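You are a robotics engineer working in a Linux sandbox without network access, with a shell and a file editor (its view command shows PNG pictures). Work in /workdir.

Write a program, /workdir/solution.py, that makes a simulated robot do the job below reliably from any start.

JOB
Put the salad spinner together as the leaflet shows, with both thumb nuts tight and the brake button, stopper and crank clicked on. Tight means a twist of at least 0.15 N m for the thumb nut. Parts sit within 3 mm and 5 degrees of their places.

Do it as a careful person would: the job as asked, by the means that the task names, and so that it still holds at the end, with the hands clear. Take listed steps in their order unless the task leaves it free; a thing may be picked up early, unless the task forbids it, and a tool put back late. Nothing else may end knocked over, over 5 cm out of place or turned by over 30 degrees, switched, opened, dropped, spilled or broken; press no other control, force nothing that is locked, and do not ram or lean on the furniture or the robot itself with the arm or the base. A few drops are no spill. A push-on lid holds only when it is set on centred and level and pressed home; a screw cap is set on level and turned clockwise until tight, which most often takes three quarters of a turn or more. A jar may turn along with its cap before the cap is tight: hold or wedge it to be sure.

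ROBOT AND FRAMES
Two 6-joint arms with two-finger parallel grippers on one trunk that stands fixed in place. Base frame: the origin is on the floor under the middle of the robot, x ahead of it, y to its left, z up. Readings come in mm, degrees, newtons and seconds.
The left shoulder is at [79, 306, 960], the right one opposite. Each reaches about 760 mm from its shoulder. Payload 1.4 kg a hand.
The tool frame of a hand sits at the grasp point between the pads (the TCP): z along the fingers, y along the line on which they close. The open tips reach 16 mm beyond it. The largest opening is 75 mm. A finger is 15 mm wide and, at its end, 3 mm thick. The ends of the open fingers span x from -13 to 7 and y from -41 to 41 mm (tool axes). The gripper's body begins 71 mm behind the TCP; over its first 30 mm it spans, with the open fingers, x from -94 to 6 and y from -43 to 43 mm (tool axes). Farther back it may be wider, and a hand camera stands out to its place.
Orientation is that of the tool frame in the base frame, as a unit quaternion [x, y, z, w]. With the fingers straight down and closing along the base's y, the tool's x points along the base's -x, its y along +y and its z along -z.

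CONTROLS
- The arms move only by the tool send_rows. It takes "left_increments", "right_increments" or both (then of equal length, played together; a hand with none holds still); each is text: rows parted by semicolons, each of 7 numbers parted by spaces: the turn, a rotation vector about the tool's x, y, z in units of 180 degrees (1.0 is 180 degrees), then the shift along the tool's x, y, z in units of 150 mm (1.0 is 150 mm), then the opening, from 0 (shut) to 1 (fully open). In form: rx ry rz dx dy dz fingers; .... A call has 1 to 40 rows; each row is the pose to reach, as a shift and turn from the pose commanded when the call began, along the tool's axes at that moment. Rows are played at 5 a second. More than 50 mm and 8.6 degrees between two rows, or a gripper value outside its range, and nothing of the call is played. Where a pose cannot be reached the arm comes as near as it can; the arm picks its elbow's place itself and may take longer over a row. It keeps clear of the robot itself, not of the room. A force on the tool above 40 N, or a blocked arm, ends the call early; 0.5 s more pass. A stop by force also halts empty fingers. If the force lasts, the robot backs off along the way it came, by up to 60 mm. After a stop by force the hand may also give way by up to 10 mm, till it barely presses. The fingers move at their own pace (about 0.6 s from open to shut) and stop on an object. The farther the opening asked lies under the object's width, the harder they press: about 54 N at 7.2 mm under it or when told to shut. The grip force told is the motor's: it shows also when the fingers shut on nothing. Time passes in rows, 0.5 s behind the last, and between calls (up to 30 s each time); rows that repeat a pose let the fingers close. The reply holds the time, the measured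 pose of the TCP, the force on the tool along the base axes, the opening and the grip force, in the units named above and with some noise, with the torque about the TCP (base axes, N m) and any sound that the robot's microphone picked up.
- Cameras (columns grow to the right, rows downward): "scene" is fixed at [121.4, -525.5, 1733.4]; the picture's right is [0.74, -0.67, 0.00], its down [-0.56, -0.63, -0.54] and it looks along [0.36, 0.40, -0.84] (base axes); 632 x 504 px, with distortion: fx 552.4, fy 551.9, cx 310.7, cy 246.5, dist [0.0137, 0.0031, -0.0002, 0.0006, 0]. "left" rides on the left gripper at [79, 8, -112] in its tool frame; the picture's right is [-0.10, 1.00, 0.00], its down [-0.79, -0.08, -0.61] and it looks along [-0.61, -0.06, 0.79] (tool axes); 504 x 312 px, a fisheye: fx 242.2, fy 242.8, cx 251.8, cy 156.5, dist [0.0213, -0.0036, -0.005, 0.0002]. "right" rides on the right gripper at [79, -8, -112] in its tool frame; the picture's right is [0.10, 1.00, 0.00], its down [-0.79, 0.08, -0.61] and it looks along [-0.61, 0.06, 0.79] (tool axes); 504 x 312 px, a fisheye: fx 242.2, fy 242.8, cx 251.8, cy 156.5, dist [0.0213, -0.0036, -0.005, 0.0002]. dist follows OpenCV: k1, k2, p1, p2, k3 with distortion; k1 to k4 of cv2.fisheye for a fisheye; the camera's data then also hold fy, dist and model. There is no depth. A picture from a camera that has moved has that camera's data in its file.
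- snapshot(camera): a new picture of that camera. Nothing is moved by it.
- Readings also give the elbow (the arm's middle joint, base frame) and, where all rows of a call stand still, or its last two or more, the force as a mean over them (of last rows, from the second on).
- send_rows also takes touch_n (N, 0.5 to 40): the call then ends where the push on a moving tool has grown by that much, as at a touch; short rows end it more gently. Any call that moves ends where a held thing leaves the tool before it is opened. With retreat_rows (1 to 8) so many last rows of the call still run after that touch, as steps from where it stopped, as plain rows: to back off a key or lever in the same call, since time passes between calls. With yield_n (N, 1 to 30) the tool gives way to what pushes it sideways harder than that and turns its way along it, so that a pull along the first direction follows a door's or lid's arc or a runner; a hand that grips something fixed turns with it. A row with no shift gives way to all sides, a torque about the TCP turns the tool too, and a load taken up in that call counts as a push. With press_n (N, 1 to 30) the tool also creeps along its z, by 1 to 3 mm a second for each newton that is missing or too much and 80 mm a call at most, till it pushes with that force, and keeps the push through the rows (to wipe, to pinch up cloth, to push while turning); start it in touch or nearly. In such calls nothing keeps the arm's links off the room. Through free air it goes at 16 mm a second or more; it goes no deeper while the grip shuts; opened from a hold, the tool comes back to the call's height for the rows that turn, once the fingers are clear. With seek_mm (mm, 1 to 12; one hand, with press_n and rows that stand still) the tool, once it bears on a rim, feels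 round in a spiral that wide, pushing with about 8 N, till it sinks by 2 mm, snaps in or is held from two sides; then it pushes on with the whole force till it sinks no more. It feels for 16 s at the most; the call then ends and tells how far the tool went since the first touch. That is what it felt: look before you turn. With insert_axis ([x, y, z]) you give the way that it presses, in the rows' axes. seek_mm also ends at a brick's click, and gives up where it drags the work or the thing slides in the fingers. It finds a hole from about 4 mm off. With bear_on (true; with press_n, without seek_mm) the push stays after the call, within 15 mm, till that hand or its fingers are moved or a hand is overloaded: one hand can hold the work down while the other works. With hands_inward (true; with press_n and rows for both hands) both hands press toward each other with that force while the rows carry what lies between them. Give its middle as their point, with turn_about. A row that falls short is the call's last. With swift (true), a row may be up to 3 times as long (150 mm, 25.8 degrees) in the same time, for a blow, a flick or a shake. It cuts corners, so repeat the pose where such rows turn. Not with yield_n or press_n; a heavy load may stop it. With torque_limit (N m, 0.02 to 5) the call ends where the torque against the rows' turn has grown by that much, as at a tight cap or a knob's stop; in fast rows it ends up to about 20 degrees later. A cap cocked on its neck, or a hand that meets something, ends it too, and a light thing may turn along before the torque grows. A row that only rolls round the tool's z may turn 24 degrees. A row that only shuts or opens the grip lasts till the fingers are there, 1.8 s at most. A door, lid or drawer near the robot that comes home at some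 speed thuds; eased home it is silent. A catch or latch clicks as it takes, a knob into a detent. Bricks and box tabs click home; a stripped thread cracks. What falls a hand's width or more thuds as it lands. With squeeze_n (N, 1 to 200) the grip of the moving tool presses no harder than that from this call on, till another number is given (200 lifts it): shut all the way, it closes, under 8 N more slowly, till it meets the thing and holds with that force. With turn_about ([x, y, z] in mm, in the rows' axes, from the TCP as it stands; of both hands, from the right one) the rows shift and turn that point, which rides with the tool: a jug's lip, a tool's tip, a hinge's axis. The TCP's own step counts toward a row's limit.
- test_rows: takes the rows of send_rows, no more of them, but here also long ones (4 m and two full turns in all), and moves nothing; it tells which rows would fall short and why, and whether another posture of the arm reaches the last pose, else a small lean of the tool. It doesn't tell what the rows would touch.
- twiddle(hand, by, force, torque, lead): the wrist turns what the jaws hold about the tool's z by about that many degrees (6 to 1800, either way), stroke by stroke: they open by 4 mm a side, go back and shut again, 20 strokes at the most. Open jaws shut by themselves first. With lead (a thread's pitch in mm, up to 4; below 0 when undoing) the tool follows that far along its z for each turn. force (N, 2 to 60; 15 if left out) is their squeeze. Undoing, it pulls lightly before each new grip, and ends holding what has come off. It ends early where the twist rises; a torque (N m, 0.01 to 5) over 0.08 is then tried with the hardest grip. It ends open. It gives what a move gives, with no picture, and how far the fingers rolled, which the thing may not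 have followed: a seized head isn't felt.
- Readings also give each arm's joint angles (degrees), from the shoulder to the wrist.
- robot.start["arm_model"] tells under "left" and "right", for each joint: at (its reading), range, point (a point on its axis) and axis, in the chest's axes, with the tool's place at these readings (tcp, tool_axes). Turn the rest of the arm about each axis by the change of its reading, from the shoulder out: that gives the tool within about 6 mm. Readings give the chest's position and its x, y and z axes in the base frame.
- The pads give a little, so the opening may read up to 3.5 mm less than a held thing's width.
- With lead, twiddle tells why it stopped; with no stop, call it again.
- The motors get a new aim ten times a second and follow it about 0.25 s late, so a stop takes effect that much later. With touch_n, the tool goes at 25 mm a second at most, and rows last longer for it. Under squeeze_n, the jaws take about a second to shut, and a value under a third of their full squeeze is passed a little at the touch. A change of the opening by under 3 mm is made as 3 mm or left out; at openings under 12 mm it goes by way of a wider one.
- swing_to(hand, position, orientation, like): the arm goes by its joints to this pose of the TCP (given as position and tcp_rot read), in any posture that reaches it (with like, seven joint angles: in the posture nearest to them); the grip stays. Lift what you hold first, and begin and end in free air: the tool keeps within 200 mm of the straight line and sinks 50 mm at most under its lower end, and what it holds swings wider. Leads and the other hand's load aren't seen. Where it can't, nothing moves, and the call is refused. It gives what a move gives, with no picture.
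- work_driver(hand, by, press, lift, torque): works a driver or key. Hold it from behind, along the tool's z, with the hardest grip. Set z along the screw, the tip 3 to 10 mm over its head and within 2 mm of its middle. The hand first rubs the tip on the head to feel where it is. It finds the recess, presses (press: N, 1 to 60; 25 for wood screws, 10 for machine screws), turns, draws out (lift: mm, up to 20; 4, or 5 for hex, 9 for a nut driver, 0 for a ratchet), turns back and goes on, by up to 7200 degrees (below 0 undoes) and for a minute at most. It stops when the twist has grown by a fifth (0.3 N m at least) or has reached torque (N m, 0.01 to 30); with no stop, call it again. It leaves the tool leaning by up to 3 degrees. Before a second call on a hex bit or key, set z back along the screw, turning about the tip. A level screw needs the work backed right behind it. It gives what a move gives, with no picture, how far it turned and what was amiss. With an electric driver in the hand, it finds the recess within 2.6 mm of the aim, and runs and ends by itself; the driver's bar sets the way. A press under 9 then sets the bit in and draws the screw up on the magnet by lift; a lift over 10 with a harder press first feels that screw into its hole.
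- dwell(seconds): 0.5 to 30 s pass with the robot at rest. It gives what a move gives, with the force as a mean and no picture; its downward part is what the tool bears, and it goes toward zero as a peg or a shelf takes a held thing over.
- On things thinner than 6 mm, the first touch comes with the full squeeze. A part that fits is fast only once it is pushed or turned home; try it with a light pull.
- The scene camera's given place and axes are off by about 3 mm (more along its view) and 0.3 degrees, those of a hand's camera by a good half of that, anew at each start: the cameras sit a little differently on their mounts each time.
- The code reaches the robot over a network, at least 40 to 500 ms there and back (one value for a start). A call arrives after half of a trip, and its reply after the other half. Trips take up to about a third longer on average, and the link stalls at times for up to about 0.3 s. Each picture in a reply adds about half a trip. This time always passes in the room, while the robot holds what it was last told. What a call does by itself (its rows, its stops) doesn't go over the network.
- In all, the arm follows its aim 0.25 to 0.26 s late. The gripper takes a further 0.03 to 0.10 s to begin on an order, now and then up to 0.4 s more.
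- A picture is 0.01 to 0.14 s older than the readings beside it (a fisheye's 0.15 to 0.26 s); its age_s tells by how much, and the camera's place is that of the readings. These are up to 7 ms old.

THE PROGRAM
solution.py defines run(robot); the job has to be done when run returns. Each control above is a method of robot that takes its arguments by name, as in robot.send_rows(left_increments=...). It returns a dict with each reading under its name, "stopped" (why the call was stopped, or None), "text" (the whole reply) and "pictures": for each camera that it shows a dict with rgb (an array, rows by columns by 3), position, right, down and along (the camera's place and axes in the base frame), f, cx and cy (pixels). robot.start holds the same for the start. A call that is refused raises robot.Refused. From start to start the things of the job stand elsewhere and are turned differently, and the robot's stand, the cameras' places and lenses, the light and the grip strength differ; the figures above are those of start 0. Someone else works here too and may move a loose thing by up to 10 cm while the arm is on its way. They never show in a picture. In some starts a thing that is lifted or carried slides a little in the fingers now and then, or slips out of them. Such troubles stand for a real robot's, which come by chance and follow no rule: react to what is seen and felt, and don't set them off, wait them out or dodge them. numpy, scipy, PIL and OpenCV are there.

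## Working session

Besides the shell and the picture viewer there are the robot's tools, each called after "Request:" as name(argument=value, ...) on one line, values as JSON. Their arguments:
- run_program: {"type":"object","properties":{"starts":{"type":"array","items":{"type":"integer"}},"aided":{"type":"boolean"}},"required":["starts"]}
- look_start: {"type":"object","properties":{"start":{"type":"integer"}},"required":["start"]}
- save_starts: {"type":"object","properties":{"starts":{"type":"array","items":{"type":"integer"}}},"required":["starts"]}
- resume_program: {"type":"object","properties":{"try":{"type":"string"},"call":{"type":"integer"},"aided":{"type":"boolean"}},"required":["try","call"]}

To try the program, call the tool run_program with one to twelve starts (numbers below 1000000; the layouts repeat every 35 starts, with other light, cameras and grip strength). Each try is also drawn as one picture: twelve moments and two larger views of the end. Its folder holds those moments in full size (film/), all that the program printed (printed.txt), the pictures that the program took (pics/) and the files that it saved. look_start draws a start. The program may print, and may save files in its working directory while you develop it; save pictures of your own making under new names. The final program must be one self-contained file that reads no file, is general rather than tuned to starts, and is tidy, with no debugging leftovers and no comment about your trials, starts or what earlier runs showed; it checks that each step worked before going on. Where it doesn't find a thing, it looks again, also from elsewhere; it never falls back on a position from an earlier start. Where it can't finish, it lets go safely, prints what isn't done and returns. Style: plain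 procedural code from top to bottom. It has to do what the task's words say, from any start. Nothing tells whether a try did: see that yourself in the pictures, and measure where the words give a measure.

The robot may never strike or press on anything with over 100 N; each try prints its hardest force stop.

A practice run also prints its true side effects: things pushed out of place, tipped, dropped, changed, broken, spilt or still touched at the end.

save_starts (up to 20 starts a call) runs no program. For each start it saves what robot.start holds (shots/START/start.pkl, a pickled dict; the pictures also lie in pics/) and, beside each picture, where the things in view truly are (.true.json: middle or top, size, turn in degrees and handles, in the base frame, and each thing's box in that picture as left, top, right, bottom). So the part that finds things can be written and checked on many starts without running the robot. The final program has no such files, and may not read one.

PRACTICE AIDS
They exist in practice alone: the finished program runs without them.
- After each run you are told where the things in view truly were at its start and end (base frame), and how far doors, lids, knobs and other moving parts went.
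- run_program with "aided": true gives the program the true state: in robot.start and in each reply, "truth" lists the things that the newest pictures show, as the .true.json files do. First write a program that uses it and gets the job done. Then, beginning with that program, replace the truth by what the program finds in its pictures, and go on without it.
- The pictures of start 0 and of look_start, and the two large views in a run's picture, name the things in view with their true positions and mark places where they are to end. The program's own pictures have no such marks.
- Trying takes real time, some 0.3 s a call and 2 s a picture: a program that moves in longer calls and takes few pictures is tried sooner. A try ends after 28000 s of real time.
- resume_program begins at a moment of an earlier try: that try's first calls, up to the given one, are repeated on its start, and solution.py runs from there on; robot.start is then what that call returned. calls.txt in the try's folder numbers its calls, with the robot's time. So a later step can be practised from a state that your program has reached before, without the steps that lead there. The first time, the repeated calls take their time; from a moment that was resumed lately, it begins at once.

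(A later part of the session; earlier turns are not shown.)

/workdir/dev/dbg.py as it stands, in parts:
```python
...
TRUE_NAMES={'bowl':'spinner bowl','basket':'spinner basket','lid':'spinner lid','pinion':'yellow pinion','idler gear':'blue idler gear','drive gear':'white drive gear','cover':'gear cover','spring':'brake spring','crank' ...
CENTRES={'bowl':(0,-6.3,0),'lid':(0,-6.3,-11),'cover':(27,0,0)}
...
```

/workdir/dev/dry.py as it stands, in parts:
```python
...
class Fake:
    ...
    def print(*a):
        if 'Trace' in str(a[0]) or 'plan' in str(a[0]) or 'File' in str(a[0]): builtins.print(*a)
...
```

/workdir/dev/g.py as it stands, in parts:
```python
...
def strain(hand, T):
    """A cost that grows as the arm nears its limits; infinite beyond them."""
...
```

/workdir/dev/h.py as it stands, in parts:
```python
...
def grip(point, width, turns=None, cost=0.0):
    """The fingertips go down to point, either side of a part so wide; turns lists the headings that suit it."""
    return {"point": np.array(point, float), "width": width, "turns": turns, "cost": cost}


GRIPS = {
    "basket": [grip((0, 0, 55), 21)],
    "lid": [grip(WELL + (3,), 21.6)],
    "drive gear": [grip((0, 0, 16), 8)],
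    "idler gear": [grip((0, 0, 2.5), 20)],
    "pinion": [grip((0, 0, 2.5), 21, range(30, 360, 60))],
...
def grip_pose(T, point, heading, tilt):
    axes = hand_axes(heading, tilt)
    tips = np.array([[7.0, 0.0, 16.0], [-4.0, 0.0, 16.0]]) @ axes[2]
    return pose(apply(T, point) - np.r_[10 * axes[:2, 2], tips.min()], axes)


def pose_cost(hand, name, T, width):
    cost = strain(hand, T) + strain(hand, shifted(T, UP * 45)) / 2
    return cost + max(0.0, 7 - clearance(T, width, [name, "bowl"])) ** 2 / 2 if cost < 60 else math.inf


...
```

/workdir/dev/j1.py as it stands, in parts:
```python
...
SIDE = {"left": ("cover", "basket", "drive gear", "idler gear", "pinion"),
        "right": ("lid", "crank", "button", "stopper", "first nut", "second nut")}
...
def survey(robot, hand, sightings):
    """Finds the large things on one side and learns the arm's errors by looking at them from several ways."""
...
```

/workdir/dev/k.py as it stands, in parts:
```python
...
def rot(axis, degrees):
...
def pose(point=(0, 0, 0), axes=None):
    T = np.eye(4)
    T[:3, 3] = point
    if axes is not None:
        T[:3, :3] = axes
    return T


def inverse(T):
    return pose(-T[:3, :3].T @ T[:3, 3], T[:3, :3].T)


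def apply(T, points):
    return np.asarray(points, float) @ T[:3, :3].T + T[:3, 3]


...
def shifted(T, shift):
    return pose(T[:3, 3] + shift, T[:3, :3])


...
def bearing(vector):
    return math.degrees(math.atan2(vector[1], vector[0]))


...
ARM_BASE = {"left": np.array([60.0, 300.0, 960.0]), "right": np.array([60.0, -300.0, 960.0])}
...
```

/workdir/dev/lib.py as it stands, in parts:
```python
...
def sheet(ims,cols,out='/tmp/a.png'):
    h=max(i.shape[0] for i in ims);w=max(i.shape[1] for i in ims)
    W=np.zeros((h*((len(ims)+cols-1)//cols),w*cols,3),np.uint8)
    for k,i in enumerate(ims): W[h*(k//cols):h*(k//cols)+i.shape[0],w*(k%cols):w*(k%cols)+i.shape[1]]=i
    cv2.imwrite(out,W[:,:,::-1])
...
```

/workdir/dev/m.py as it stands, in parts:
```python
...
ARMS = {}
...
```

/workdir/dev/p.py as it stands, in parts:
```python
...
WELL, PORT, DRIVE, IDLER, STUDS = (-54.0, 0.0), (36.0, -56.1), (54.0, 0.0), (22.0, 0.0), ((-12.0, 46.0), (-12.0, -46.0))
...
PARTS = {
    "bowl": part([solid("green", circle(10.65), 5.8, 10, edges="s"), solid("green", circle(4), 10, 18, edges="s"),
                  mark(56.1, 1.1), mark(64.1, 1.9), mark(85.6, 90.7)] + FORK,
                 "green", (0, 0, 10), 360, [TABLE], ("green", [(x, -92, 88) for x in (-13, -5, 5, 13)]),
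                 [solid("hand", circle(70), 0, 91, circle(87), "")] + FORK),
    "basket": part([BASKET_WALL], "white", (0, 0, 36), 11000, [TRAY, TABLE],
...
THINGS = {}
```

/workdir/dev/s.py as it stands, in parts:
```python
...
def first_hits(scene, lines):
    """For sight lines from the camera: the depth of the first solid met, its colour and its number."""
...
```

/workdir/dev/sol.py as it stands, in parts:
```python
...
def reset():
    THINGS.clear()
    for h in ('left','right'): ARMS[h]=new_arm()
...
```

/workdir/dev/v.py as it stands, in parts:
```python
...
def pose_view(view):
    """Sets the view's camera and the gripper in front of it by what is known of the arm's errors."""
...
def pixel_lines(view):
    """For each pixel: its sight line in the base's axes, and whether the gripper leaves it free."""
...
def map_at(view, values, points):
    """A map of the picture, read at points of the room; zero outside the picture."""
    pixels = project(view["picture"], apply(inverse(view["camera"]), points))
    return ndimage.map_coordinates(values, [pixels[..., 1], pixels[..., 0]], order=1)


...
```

View /tmp/a.png

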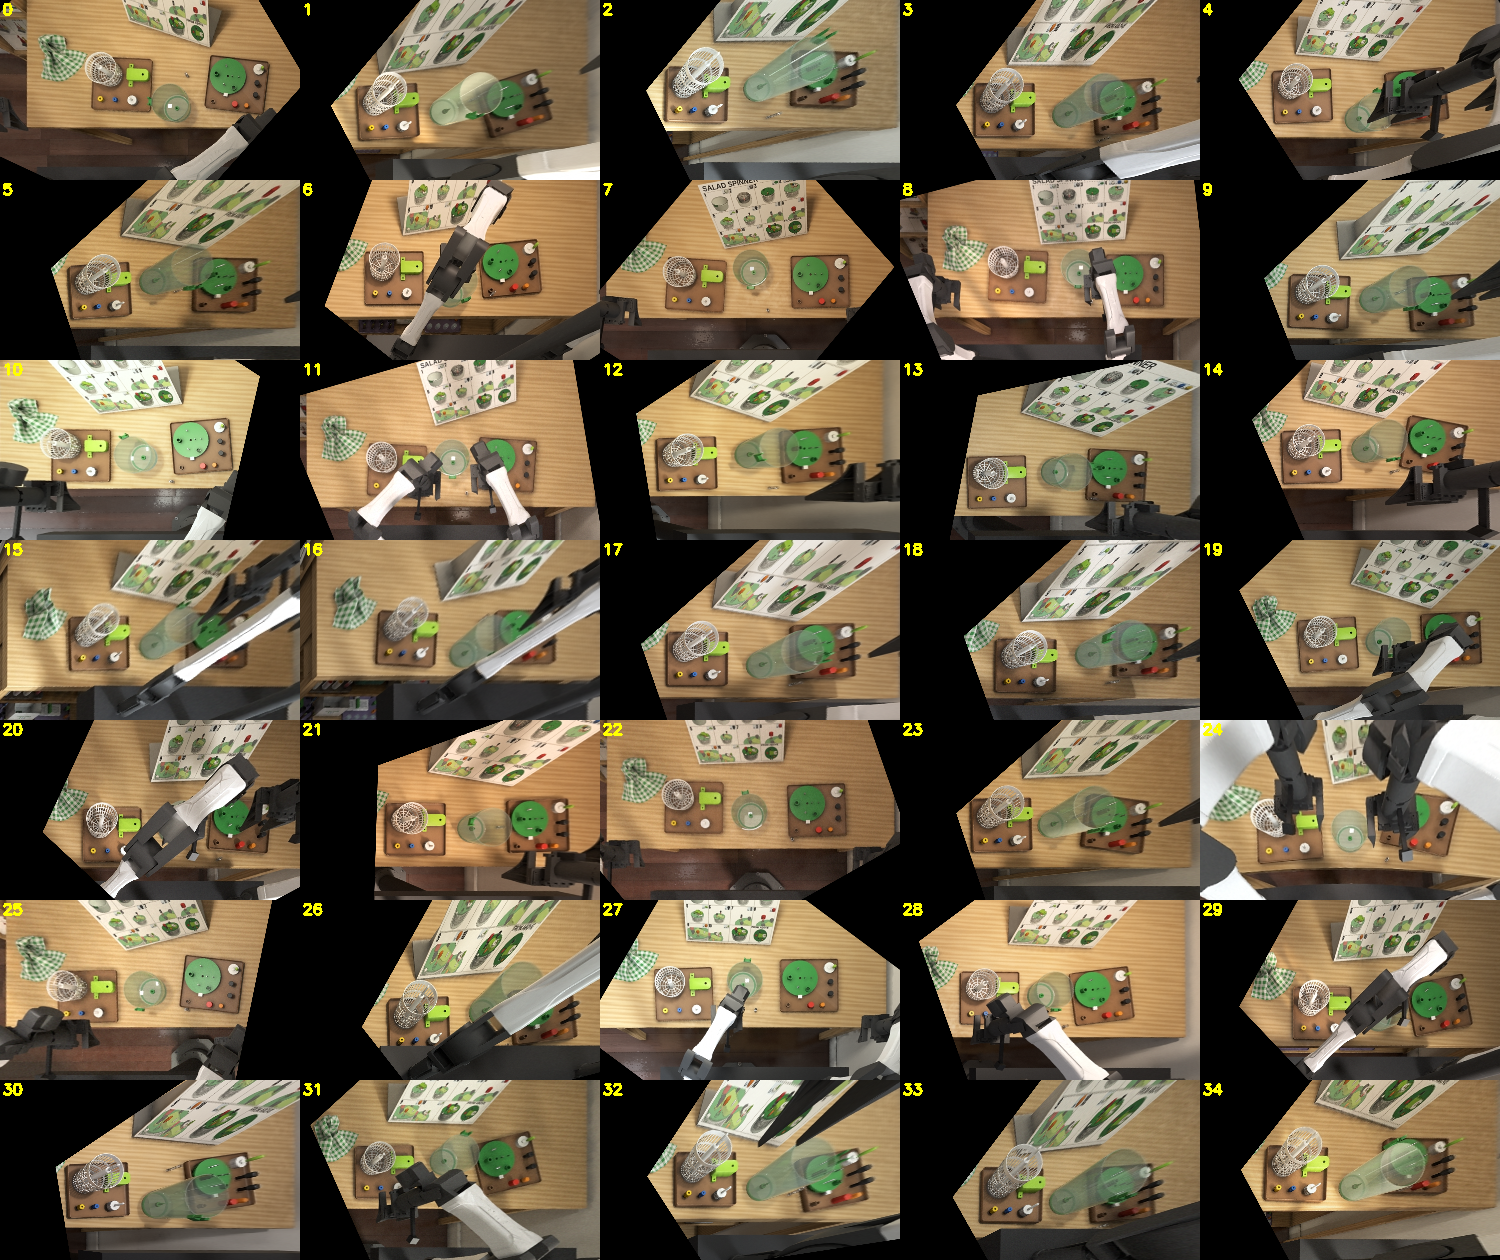

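```bash
cd /workdir/dev; cat > lay.py <<'E'
LAY=pickle.load(open('/workdir/dev/layouts.pkl','rb'))
def layout(s):
    reset(); L=LAY[s]
    for n in PARTS:
        t=L.get(TRUE_NAMES.get(n,{'first nut':'nutA','second nut':'nutB'}.get(n)))
        if t is None: THINGS[n]=pose([280,-260,740]); continue
        THINGS[n]=pose(np.r_[t['centre'][:2],t['foot_top_z'][0]],rot('z',t['yaw']))@pose(-np.array(CENTRES.get(n,(0,0,0)),float))
    return L
E
cat > t25.py <<'E'
from sol import *
exec(open('lay.py').read())
GRIPS['cover']+= [grip((-12,y,1.5),19.8,(-90*np.sign(y),),3.0) for y in (44,-44)]
def plan(hand,name,goals):
    T, choices = THINGS[name], []
    yaw = bearing(T[:3, 0])
    for choice in GRIPS[name]:
        ahead = bearing(apply(T, choice["point"]) - ARM_BASE[hand])
        for heading in ahead + np.arange(-90, 91, 15) if choice["turns"] is None else yaw + np.array(choice["turns"]):
            for tilt in (-8, 0, 8, 16, 24, 32, 40):
                tool = grip_pose(T, choice["point"], heading, tilt); hold = inverse(T) @ tool; s=strain(hand,tool)
                if s<60:
                  for goal in goals:
                    choices.append((choice["cost"] + (tilt / 16) ** 2 + 1.5 * (s + strain(hand, goal @ hold)), len(choices), choice, hold, goal,tilt))
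    best = (math.inf,0,None,0,0,0)
    for bound, number, choice, hold, goal,tilt in sorted(choices)[:150]:
        if bound < best[0] + 3:
            cost = bound - 1.5 * (strain(hand, T @ hold) + strain(hand, goal @ hold))
            cost += pose_cost(hand, name, T @ hold, choice["width"] + 16) + pose_cost(hand, name, goal @ hold, choice["width"] + 8)
            if cost<best[0]: best=(cost, number, choice, hold, goal,tilt)
    return best
ST=[('basket',(0,0,10),None),('lid',(0,0,94.3),[0]),('idler gear',IDLER+(94.3,),None),('drive gear',DRIVE+(94.3,),None),('pinion',(0,0,94.3),range(0,360,60)),('cover',(0,0,94.3),[0]),('first nut',STUDS[0]+(105,),None),('second nut',STUDS[1]+(105,),None),('spring',WELL+(94.3,),None),('button',WELL+(103.3,),None),('stopper',PORT+(95.3,),None),('crank',DRIVE+(115.8,),None)]
for s in range(int(sys.argv[1]),35,2):
    layout(s); B=THINGS['bowl']; out=[]
    for n,seat,turns in ST:
        goals=[B@pose(seat,rot('z',t)) for t in (turns or range(0,360,30))]
        r={h:plan(h,n,goals) for h in ARMS}; h=min(r,key=lambda h:r[h][0]); b=r[h]
        out.append('%s%s%3.0f/%d'%(h[0].upper() if n not in SIDE[h] and n!='spring' else ' ','e' if b[2] and b[2]['cost'] else ' ',b[0],b[5]))
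        THINGS[n]=b[4] if b[2] else goals[0]
    print('%2d'%s,'%4.0f %4.0f %4.0f'%(B[0,3],B[1,3],bearing(B[:3,0])),' '.join('%8s'%o for o in out),flush=True)
E
(python3 t25.py 0 > /tmp/a.txt & python3 t25.py 1 > /tmp/b.txt; wait); echo "                    basket      lid    idler    drive   pinion    cover     nut1     nut2   spring   button  stopper    crank"; sort -n /tmp/a.txt /tmp/b.txt
```

```text
                    basket      lid    idler    drive   pinion    cover     nut1     nut2   spring   button  stopper    crank
 0  457 -137  178     4/32     6/24 R   8/40     4/32    20/32  e 12/40     3/24     1/16    35/24     1/16      4/8  L inf/0
 1  435   47 -107      0/8     5/32      1/8     1/16    13/32      3/8     4/32     2/16    35/32     4/32      4/8     4/24
 2  555  -17   66     4/32  L inf/0    34/40     5/32    70/32    inf/0     3/24     6/40    31/24     2/24    45/40  L inf/0
 3  432  -77  -74     2/24      0/8     5/24 R   3/24    12/32     6/24     1/16      0/8     33/8      0/8      4/8     4/16
 4  406  -34   86     1/16      2/0     3/16      0/8    16/16      8/0      1/8     1/16    37/32      0/8     5/16  L inf/0
 5  493   -5  -89     2/24     4/32     8/32 R   4/32    12/32  e  6/16     4/32     1/16    40/40     4/32      5/8     4/16
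 6  423    9  -70      1/8     1/16     1/16     2/24    12/32     3/16     2/24      0/8    31/24     1/16      4/8  L inf/0
 7  542  -24  -91     4/32     5/32    21/40 R   7/40    15/32  e  8/24     6/40     2/24    34/24     6/32     5/16    12/40
 8  530 -144  -92    inf/0     2/24 R   9/40 R   2/24    inf/0    inf/0     4/24      1/8    31/24     2/24      4/8    13/40
 9  408 -106  -85     2/24      0/8 R   4/24  R   0/8    14/32     6/32      0/8      0/0     44/0      0/8      4/8      1/0
10  518   32  115     2/24  L inf/0     3/24     1/16    17/24    11/16     2/24     7/40    35/32     4/32    23/40  L inf/0
11  482  -17  -88     2/24     2/24     6/32     4/32    13/32  e  6/16     4/32     1/16    31/24     3/24      4/8     3/16
12  520   10 -153     2/24     9/40     5/32     2/24    18/32  e  7/24     4/32     5/32    35/32     7/40     7/24  L inf/0
13  437  -22   17     1/16      1/0     4/16     3/24    14/32     5/24     1/16      0/8    32/24      0/8     5/16     4/24
14  561  -71  -78     7/40     4/32 R  19/40 R   4/32    17/40    inf/0     6/40     2/24    35/32     4/32     5/16  L inf/0
15  465   -9   90     1/16      3/0     3/16     1/16    17/16     27/8      1/8     3/24    31/24     1/16    10/32     7/24
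16  417  -64  -87     1/16      0/8     4/24 R   4/32    12/32     5/24     1/16      0/8    31/24      1/8      4/8    12/40
17  373  -30  -17      0/8      0/0      1/8     1/16    13/32      2/8      0/8      0/0    31/24      0/0      4/8      1/8
18  426 -175  172     6/32      1/0 R   2/16  R   0/8 R  17/32  R   5/8      0/8      0/8     34/8      0/8      4/8     4/24
19  484 -144  -90     6/40      1/8 R   4/24  R   0/8 R  15/32 Re  8/24     2/24      1/8    31/24     1/16      4/8  L inf/0
20  445 -103   18     3/24      1/0 R   5/32 R   1/16    14/32 Re 15/40      0/8      0/8     33/8      0/0      5/8     6/32
21  454  -91  165     3/24     3/16     3/24 R   1/16    17/32  e 15/40      0/8     1/16    33/24     1/16      5/8     6/24
22  527   -7  102     3/24  L inf/0     5/32     2/24    17/32    inf/0     2/24     6/40    31/24     3/24    15/40  L inf/0
23  477   -4  -84     1/16     2/24     6/24     4/32    12/32  e  6/16     4/32     1/16    40/40     3/24      4/8     3/16
24  407   -1   -7      0/8      1/8     1/16     2/16    12/32     2/16     1/16      0/8    31/24      0/8      4/8     3/16
25  542  -19  -97     4/32     6/32    21/40     7/40    16/32  e  7/24     6/40     3/24    39/32     6/40     5/16  L inf/0
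26  436 -146  -87     4/32      0/8 R   4/24  R   0/8    15/32 R   6/16      1/8      0/0    32/24      0/8      4/8      1/8
27  574   42   83     4/32  L inf/0    14/40     4/32    23/32    inf/0     5/32  L inf/0    36/32     5/32  L inf/0  L inf/0
28  520   54  -89     2/16    10/40     8/24     4/32    13/32  e  5/16    10/40     4/32    31/24     7/40     7/16  L inf/0
29  402 -143   65     3/24      1/0 R   3/24  R   0/8 R  13/32    inf/0      1/8      0/8     34/8      0/0      4/8     5/32
30  378  -17 -113      0/8      2/8      1/8     1/16    13/32      2/8      1/8      0/8    31/24     1/16      4/8     5/-8
31  592   45   76     4/32  L inf/0    37/40     5/32    32/40    inf/0     6/40  L inf/0    39/40     6/40  L inf/0  L inf/0
32  466  -47    0     2/24      0/8     8/32 R   4/32    12/32     7/32     1/16      0/8    34/16      0/8     5/16     9/40
33  392  -60  -95     1/16      0/8     3/16 R   1/16    14/32     4/16      1/8      0/8    31/24      0/8      4/8      1/0
34  458   -3  112     1/16  L inf/0     2/16      0/8    16/16      5/8     1/16     3/24    31/24     1/16    10/32  L inf/0
```

```bash
cd /workdir/dev; cat > t26.py <<'E'
from sol import *
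S=pickle.load(open('survey.pkl','rb')); I=[]
for st,(A,T,V,tr) in S.items():
    reset(); [ARMS[h].update(A[h]) for h in A]; THINGS.update(T); t0=time.time()
    X,Y=np.meshgrid(np.arange(760,160,-5.),np.arange(600,-620,-5.),indexing='ij'); P=np.stack([X,Y,X*0+742],-1); L=[]
    for v in V:
        v=pose_view(dict(v)); eye=v['camera'][:3,3]; d=np.linalg.norm(P-eye,axis=2)
        ok=(map_at(v,pixel_lines(v)[1].astype('f'),P)>.9)&(d<520)
        ok[ok]=first_hits([(PARTS[n]['bulk'],shifted(T,-eye)) for n,T in THINGS.items()],((P-eye)/d[...,None])[ok])[2]<0
        lg=np.log(cv2.GaussianBlur(v['image'],(0,0),1)+8)
        L.append(np.where(ok[...,None],np.stack([map_at(v,lg[...,k]-lg[...,1],P) for k in (0,2)],-1),np.nan))
    import warnings; warnings.simplefilter('ignore')
    M=np.nanmedian(np.array(L),0)
    tray=np.zeros(X.shape,bool); near=tray.copy()
    for n in ('first spinner tray','second spinner tray'):
        t=tr[n]; l=apply(inverse(pose(t['centre'],rot('z',t['yaw']))),P); tray|=(abs(l[...,0])<t['size'][0]/2-10)&(abs(l[...,1])<t['size'][1]/2-10); near|=(abs(l[...,0])<t['size'][0]/2+15)&(abs(l[...,1])<t['size'][1]/2+15)
    wood=~near&(abs(X-t['centre'][0])<130)&(abs(Y)<350)
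    f=lambda m:np.nanpercentile(np.c_[M[m],M[m].sum(1)],[5,50,95],axis=0).T.round(2).tolist()
    print(st,'tray',f(tray),'wood',f(wood),'%.1fs'%(time.time()-t0))
    u=M.sum(2); im=np.zeros(X.shape+(3,),np.uint8); im[~np.isnan(u)]=(0,0,200); im[(abs(u+.15)<.13)&(M[...,0]>.12)]=(230,200,100); im[(u>0.0)&(M[...,0]>.2)&(M[...,1]<-.08)]=(130,60,30)
    I.append(cv2.resize(im,None,fx=2,fy=2,interpolation=0))
sheet(I,3)
E
python3 t26.py
```

```text
0 tray [[0.01, 0.27, 0.31], [-0.52, -0.32, -0.07], [-0.37, -0.04, -0.01]] wood [[0.14, 0.17, 0.19], [-0.38, -0.34, -0.3], [-0.2, -0.18, -0.15]] 0.5s
31 tray [[0.0, 0.26, 0.28], [-0.49, -0.3, -0.04], [-0.36, -0.04, 0.0]] wood [[0.13, 0.16, 0.18], [-0.36, -0.33, -0.3], [-0.19, -0.17, -0.15]] 0.4s
6 tray [[-0.01, 0.24, 0.29], [-0.43, -0.27, -0.05], [-0.31, -0.02, 0.01]] wood [[0.13, 0.15, 0.17], [-0.34, -0.31, -0.27], [-0.18, -0.16, -0.12]] 0.4s
18 tray [[0.01, 0.25, 0.29], [-0.47, -0.29, -0.05], [-0.39, -0.03, 0.02]] wood [[-0.04, 0.18, 0.22], [-0.38, -0.34, -0.25], [-0.23, -0.15, -0.13]] 0.4s
26 tray [[0.02, 0.27, 0.31], [-0.48, -0.32, -0.07], [-0.36, -0.04, -0.0]] wood [[0.15, 0.18, 0.21], [-0.39, -0.35, -0.32], [-0.19, -0.18, -0.14]] 0.4s
10 tray [[-0.0, 0.24, 0.3], [-0.44, -0.3, -0.04], [-0.31, -0.05, -0.0]] wood [[0.09, 0.14, 0.17], [-0.35, -0.3, -0.26], [-0.19, -0.17, -0.14]] 0.4s
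```

View /tmp/a.png

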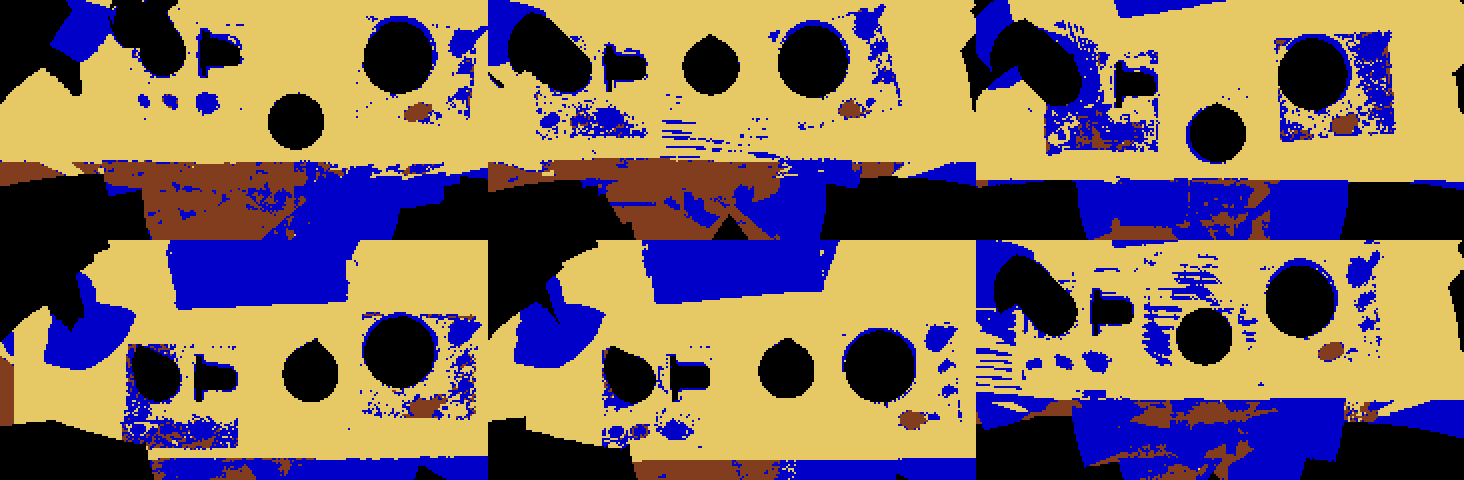

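```bash
cd /workdir/dev; python3 - <<'E'
s=open('t26.py').read()
a=s.index("    u=M.sum(2)"); b=s.index("    I.append")
s=s[:a]+"""    r=np.linalg.norm((P-THINGS['bowl'][:3,3])[...,:2],axis=2); D=M-np.nanmedian(M[(r<130)],0); u=D.sum(2); w=D[...,0]-D[...,1]
    im=np.zeros(X.shape+(3,),np.uint8); im[~np.isnan(u)]=(0,0,200); im[(abs(u)<.06)&(abs(w)<.2)]=(230,200,100); im[(abs(u-.14)<.08)&(abs(w-.05)<.2)]=(130,60,30)
"""+s[b:]
s=s.replace("    print(st,","    (st,")
open('t26.py','w').write(s)
E
python3 t26.py
```

```text
(no output)
```

View /tmp/a.png

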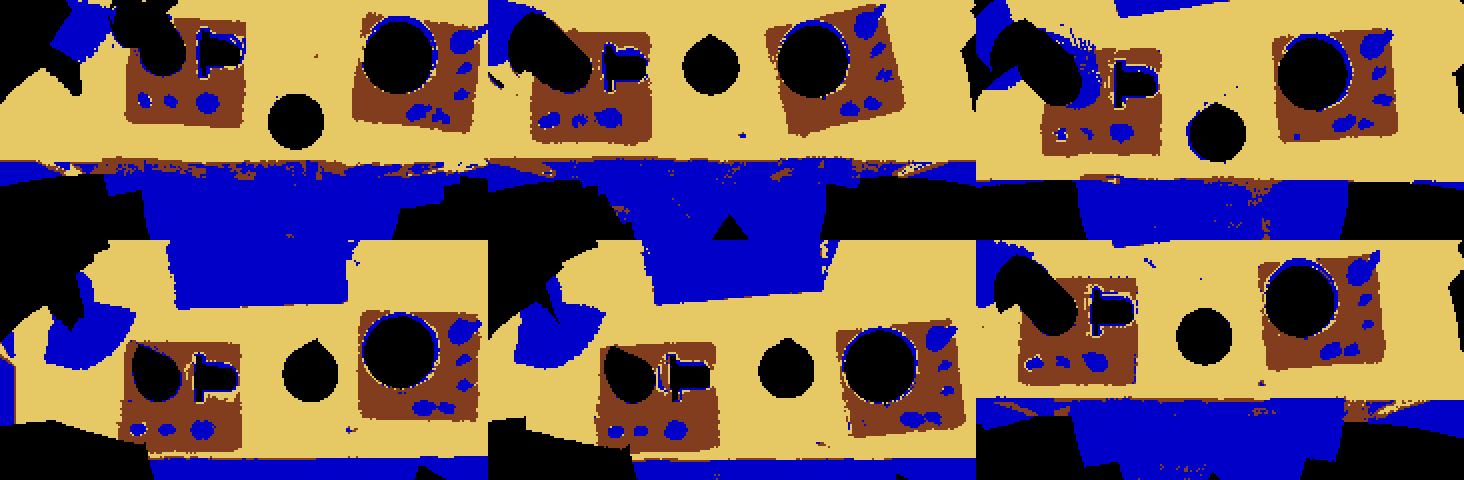

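```bash
cd /workdir/dev; grep -v arrive ../runs/025_start33/out.txt | grep -A1 planned | grep -v '^--' | cut -c1-200 | tail -16; python3 - <<'E'
import pickle
L=pickle.load(open('/workdir/runs/025_start33/log.pkl','rb')); f=L[0]['first']
print([i+f for i,e in enumerate(L) if e['reply'].get('stopped')]); print([k for k in L[5]['reply']])
L=pickle.load(open('/workdir/runs/030_start33/log.pkl','rb'))
for e in L:
    if 'snap' in e['reply'].get('text','') and e['name']!='snapshot': print({k:v for k,v in e['reply'].items() if not k.startswith(('left','right','chest','text','truth','pictures'))}); break
E
```

```text
16 planned 180 turned -178 centre [0.4 0.4] dz -7.2
    [] F [1.9, 2.9, 4.2] M [0.0, -0.05, 0.26] gap 24.0 z 869.5
17 planned 180 turned -178 centre [0.8 0.4] dz -7.0
    [] F [2.1, 2.6, 4.5] M [-0.03, -0.01, 0.28] gap 24.0 z 869.5
18 planned 180 turned -178 centre [0.5 0.5] dz -7.8
    [] F [2.5, 0.9, 4.9] M [0.02, 0.0, 0.29] gap 23.8 z 869.9
19 planned 180 turned -178 centre [0.8 0.6] dz -7.6
    [] F [2.3, 2.1, 4.5] M [0.02, -0.02, 0.22] gap 23.8 z 869.7
20 planned 180 turned -178 centre [0.7 0.6] dz -7.9
    [] F [2.5, 2.9, 4.4] M [0.02, -0.03, 0.24] gap 23.8 z 869.7
21 planned 180 turned -179 centre [0.8 0.4] dz -8.3
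    [] F [2.7, 1.8, 2.3] M [0.05, 0.03, 0.22] gap 23.8 z 870.6
22 planned 180 turned -178 centre [0.7 0.5] dz -6.9
    [] F [2.2, 2.0, 5.0] M [-0.01, 0.0, 0.22] gap 24.0 z 869.6
23 planned 180 turned -178 centre [0.1 1.1] dz -6.3
    [] F [2.8, 3.1, 5.4] M [-0.04, 0.0, 0.28] gap 24.0 z 869.7
[]
['stopped', 'text', 'time', 'left_position', 'left_tcp_rot', 'left_force', 'left_ft_torque', 'left_finger_gap', 'left_grip_force', 'left_joint angles', 'left_elbow', 'right_position', 'right_tcp_rot', 'right_force', 'right_ft_torque', 'right_finger_gap', 'right_grip_force', 'right_joint angles', 'right_elbow', "right joints allow a turn about the tool's z of", 'chest position', 'chest axes', 'truth', 'pictures']
{'stopped': None, 'time': 659.8, 'heard': 'snap'}
```

```bash
cd /workdir; ls *.png dev/*.png /tmp/*.png 2>/dev/null | head -20; python3 - <<'E'
import cv2,numpy as np
I=[]
for s,box in ((7,None),(0,None),(8,None)):
    I.append(cv2.imread('shots/%d/pics/000_scene.png'%s))
print([i.shape for i in I])
a=I[1][10:260,370:580]
cv2.imwrite('/tmp/a.png',cv2.resize(a,None,fx=4,fy=4,interpolation=cv2.INTER_CUBIC))
E
ls runs/003_start4 runs/003_start4/pics runs/004_start17/pics | head -60 | tr '\n' ' '
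```

```text
/tmp/a.png
/tmp/b.png
[(504, 632, 3), (504, 632, 3), (504, 632, 3)]
runs/003_start4: pics  runs/003_start4/pics: 000_left.json 000_left.png 000_right.json 000_right.png 000_scene.json 000_scene.png  runs/004_start17/pics: 000_left.json 000_left.png 000_right.json 000_right.png 000_scene.json 000_scene.png 002_left.json 002_left.png 004_right.json 004_right.png 010_right.json 010_right.png 012_right.json 012_right.png 014_right.json 014_right.png 016_right.json 016_right.png 020_left.json 020_left.png 022_left.json 022_left.png 024_left.json 024_left.png 026_left.json 026_left.png 027_scene.json 027_scene.png 
```

```bash
cd /workdir/dev; cat > /tmp/lf.py <<'E'
import sys; sys.path.insert(0,'/workdir/dev')
from sol import *
S=pickle.load(open('/workdir/dev/survey.pkl','rb')); A,T,V,tr=S[18]; [ARMS[h].update(A[h]) for h in A]
V=[pose_view(dict(v)) for v in V]
# leaflet plane: foot at x~600, leaning back
best=[]
for v in V:
    o=np.array([601,-50,740.]); a=rot('z',2)@np.array([0,-1,0.]); b=rot('z',2)@np.array([.5,0,.866])
    U,W=np.meshgrid(np.arange(-215,215,.5),np.arange(300,0,-.5)); P=o+U[...,None]*a+W[...,None]*b
    ok=map_at(v,pixel_lines(v)[1].astype('f'),P)>.9
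    best.append((ok[100:400].mean()/np.linalg.norm(v['camera'][:3,3]-P[300,430])**.5,len(best),np.clip(np.stack([map_at(v,v['image'][...,k],P) for k in range(3)],-1),0,255).astype(np.uint8)))
best.sort(reverse=True); sheet([b[2] for b in best[:2]],2)
E
python3 /tmp/lf.py
```

```text
(no output)
```

View /tmp/a.png

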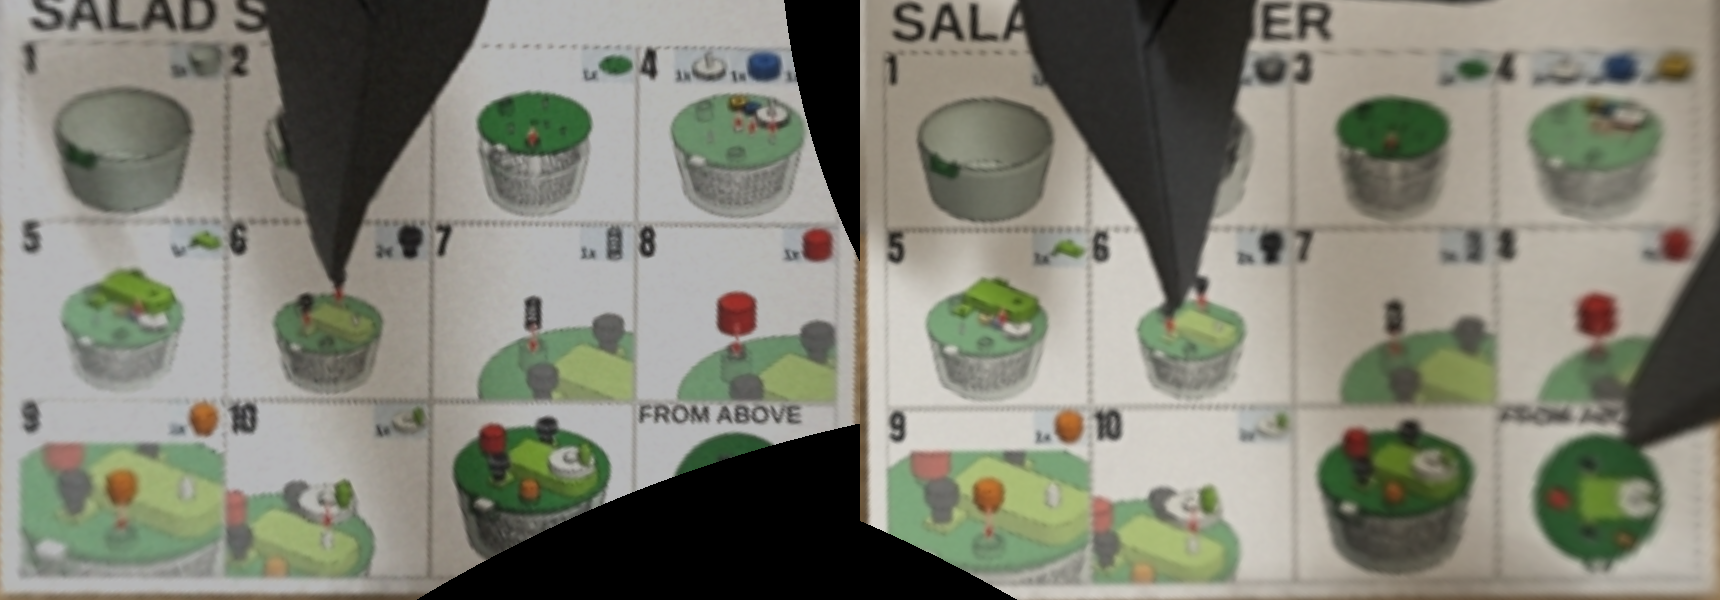

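```bash
cd /workdir/dev; python3 - <<'E'
import pickle,glob
for r in ('030','031','032','033'):
    L=pickle.load(open(glob.glob('/workdir/runs/'+r+'*')[0]+'/log.pkl','rb')); last=None; out=[]
    for i,e in enumerate(L):
        T={t['name']:t for t in e['reply'].get('truth') or []}
        if e['reply'].get('heard'): out.append(e['reply']['heard'])
        if 'crank wheel' in T and 'white drive gear' in T and T['crank wheel']['foot_top_z'][0]>800:
            c,d=T['crank wheel'],T['white drive gear']; k=(c['foot_top_z'][0],c['yaw'],d['yaw'])
            if k!=last: out.append('%d z%.0f c%.0f d%.0f rel%.0f'%(i,*k,(k[1]-k[2]+30)%60-30)); last=k
    print(r,' | '.join(out[:40]))
E
```

```text
030 snap | snap | 82 z901 c7 d-113 rel0 | 84 z880 c6 d-113 rel-1 | 86 z869 c5 d-113 rel-2 | 87 z871 c5 d-113 rel-2 | 89 z860 c5 d-113 rel-2 | 91 z856 c5 d-113 rel-2 | 92 z857 c5 d-113 rel-2 | 93 z856 c5 d-113 rel-2 | snap | 99 z855 c5 d-113 rel-2 | 103 z856 c5 d-113 rel-2
031 1 z877 c17 d-113 rel10 | 3 z866 c16 d-113 rel9 | 4 z868 c15 d-113 rel8 | 5 z872 c15 d-113 rel8 | 6 z872 c16 d-113 rel9 | 7 z860 c16 d-113 rel9 | 8 z857 c15 d-112 rel7 | 12 z863 c15 d-112 rel7 | 13 z871 c15 d-112 rel7 | 14 z875 c26 d-112 rel18 | 16 z866 c26 d-112 rel18 | 17 z871 c26 d-112 rel18 | 18 z860 c26 d-112 rel18 | 19 z857 c26 d-112 rel18 | 23 z866 c26 d-112 rel18 | 24 z874 c26 d-112 rel18 | 25 z874 c-23 d-112 rel29 | 27 z866 c-23 d-112 rel29 | 28 z873 c-24 d-112 rel28 | 30 z874 c-24 d-112 rel28 | 33 z863 c-24 d-112 rel28 | 34 z857 c-24 d-112 rel28 | 38 z866 c-24 d-112 rel28 | 39 z874 c-24 d-112 rel28 | 40 z879 c-14 d-112 rel-22 | 42 z867 c-14 d-112 rel-22 | 43 z872 c-14 d-112 rel-22 | 47 z861 c-14 d-112 rel-22 | 48 z857 c-14 d-111 rel-23 | 50 z864 c-14 d-112 rel-22 | 51 z871 c-14 d-112 rel-22 | 52 z879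 c6 d-112 rel-2 | 54 z869 c6 d-112 rel-2 | 55 z872 c6 d-112 rel-2 | 58 z864 c6 d-112 rel-2 | 59 z857 c6 d-112 rel-2 | 63 z861 c6 d-112 rel-2 | 64 z866 c6 d-112 rel-2 | 65 z874 c6 d-112 rel-2 | 67 z866 c6 d-112 rel-2
032 1 z874 c-22 d-113 rel-29 | 3 z866 c-24 d-113 rel29 | 4 z870 c-25 d-113 rel28 | 5 z870 c-24 d-113 rel29 | 7 z863 c-24 d-113 rel29 | 8 z856 c-24 d-114 rel-30 | 14 z856 c-25 d-114 rel29 | snap | 16 z855 c-25 d-114 rel29 | 20 z856 c-24 d-114 rel-30
033 
```

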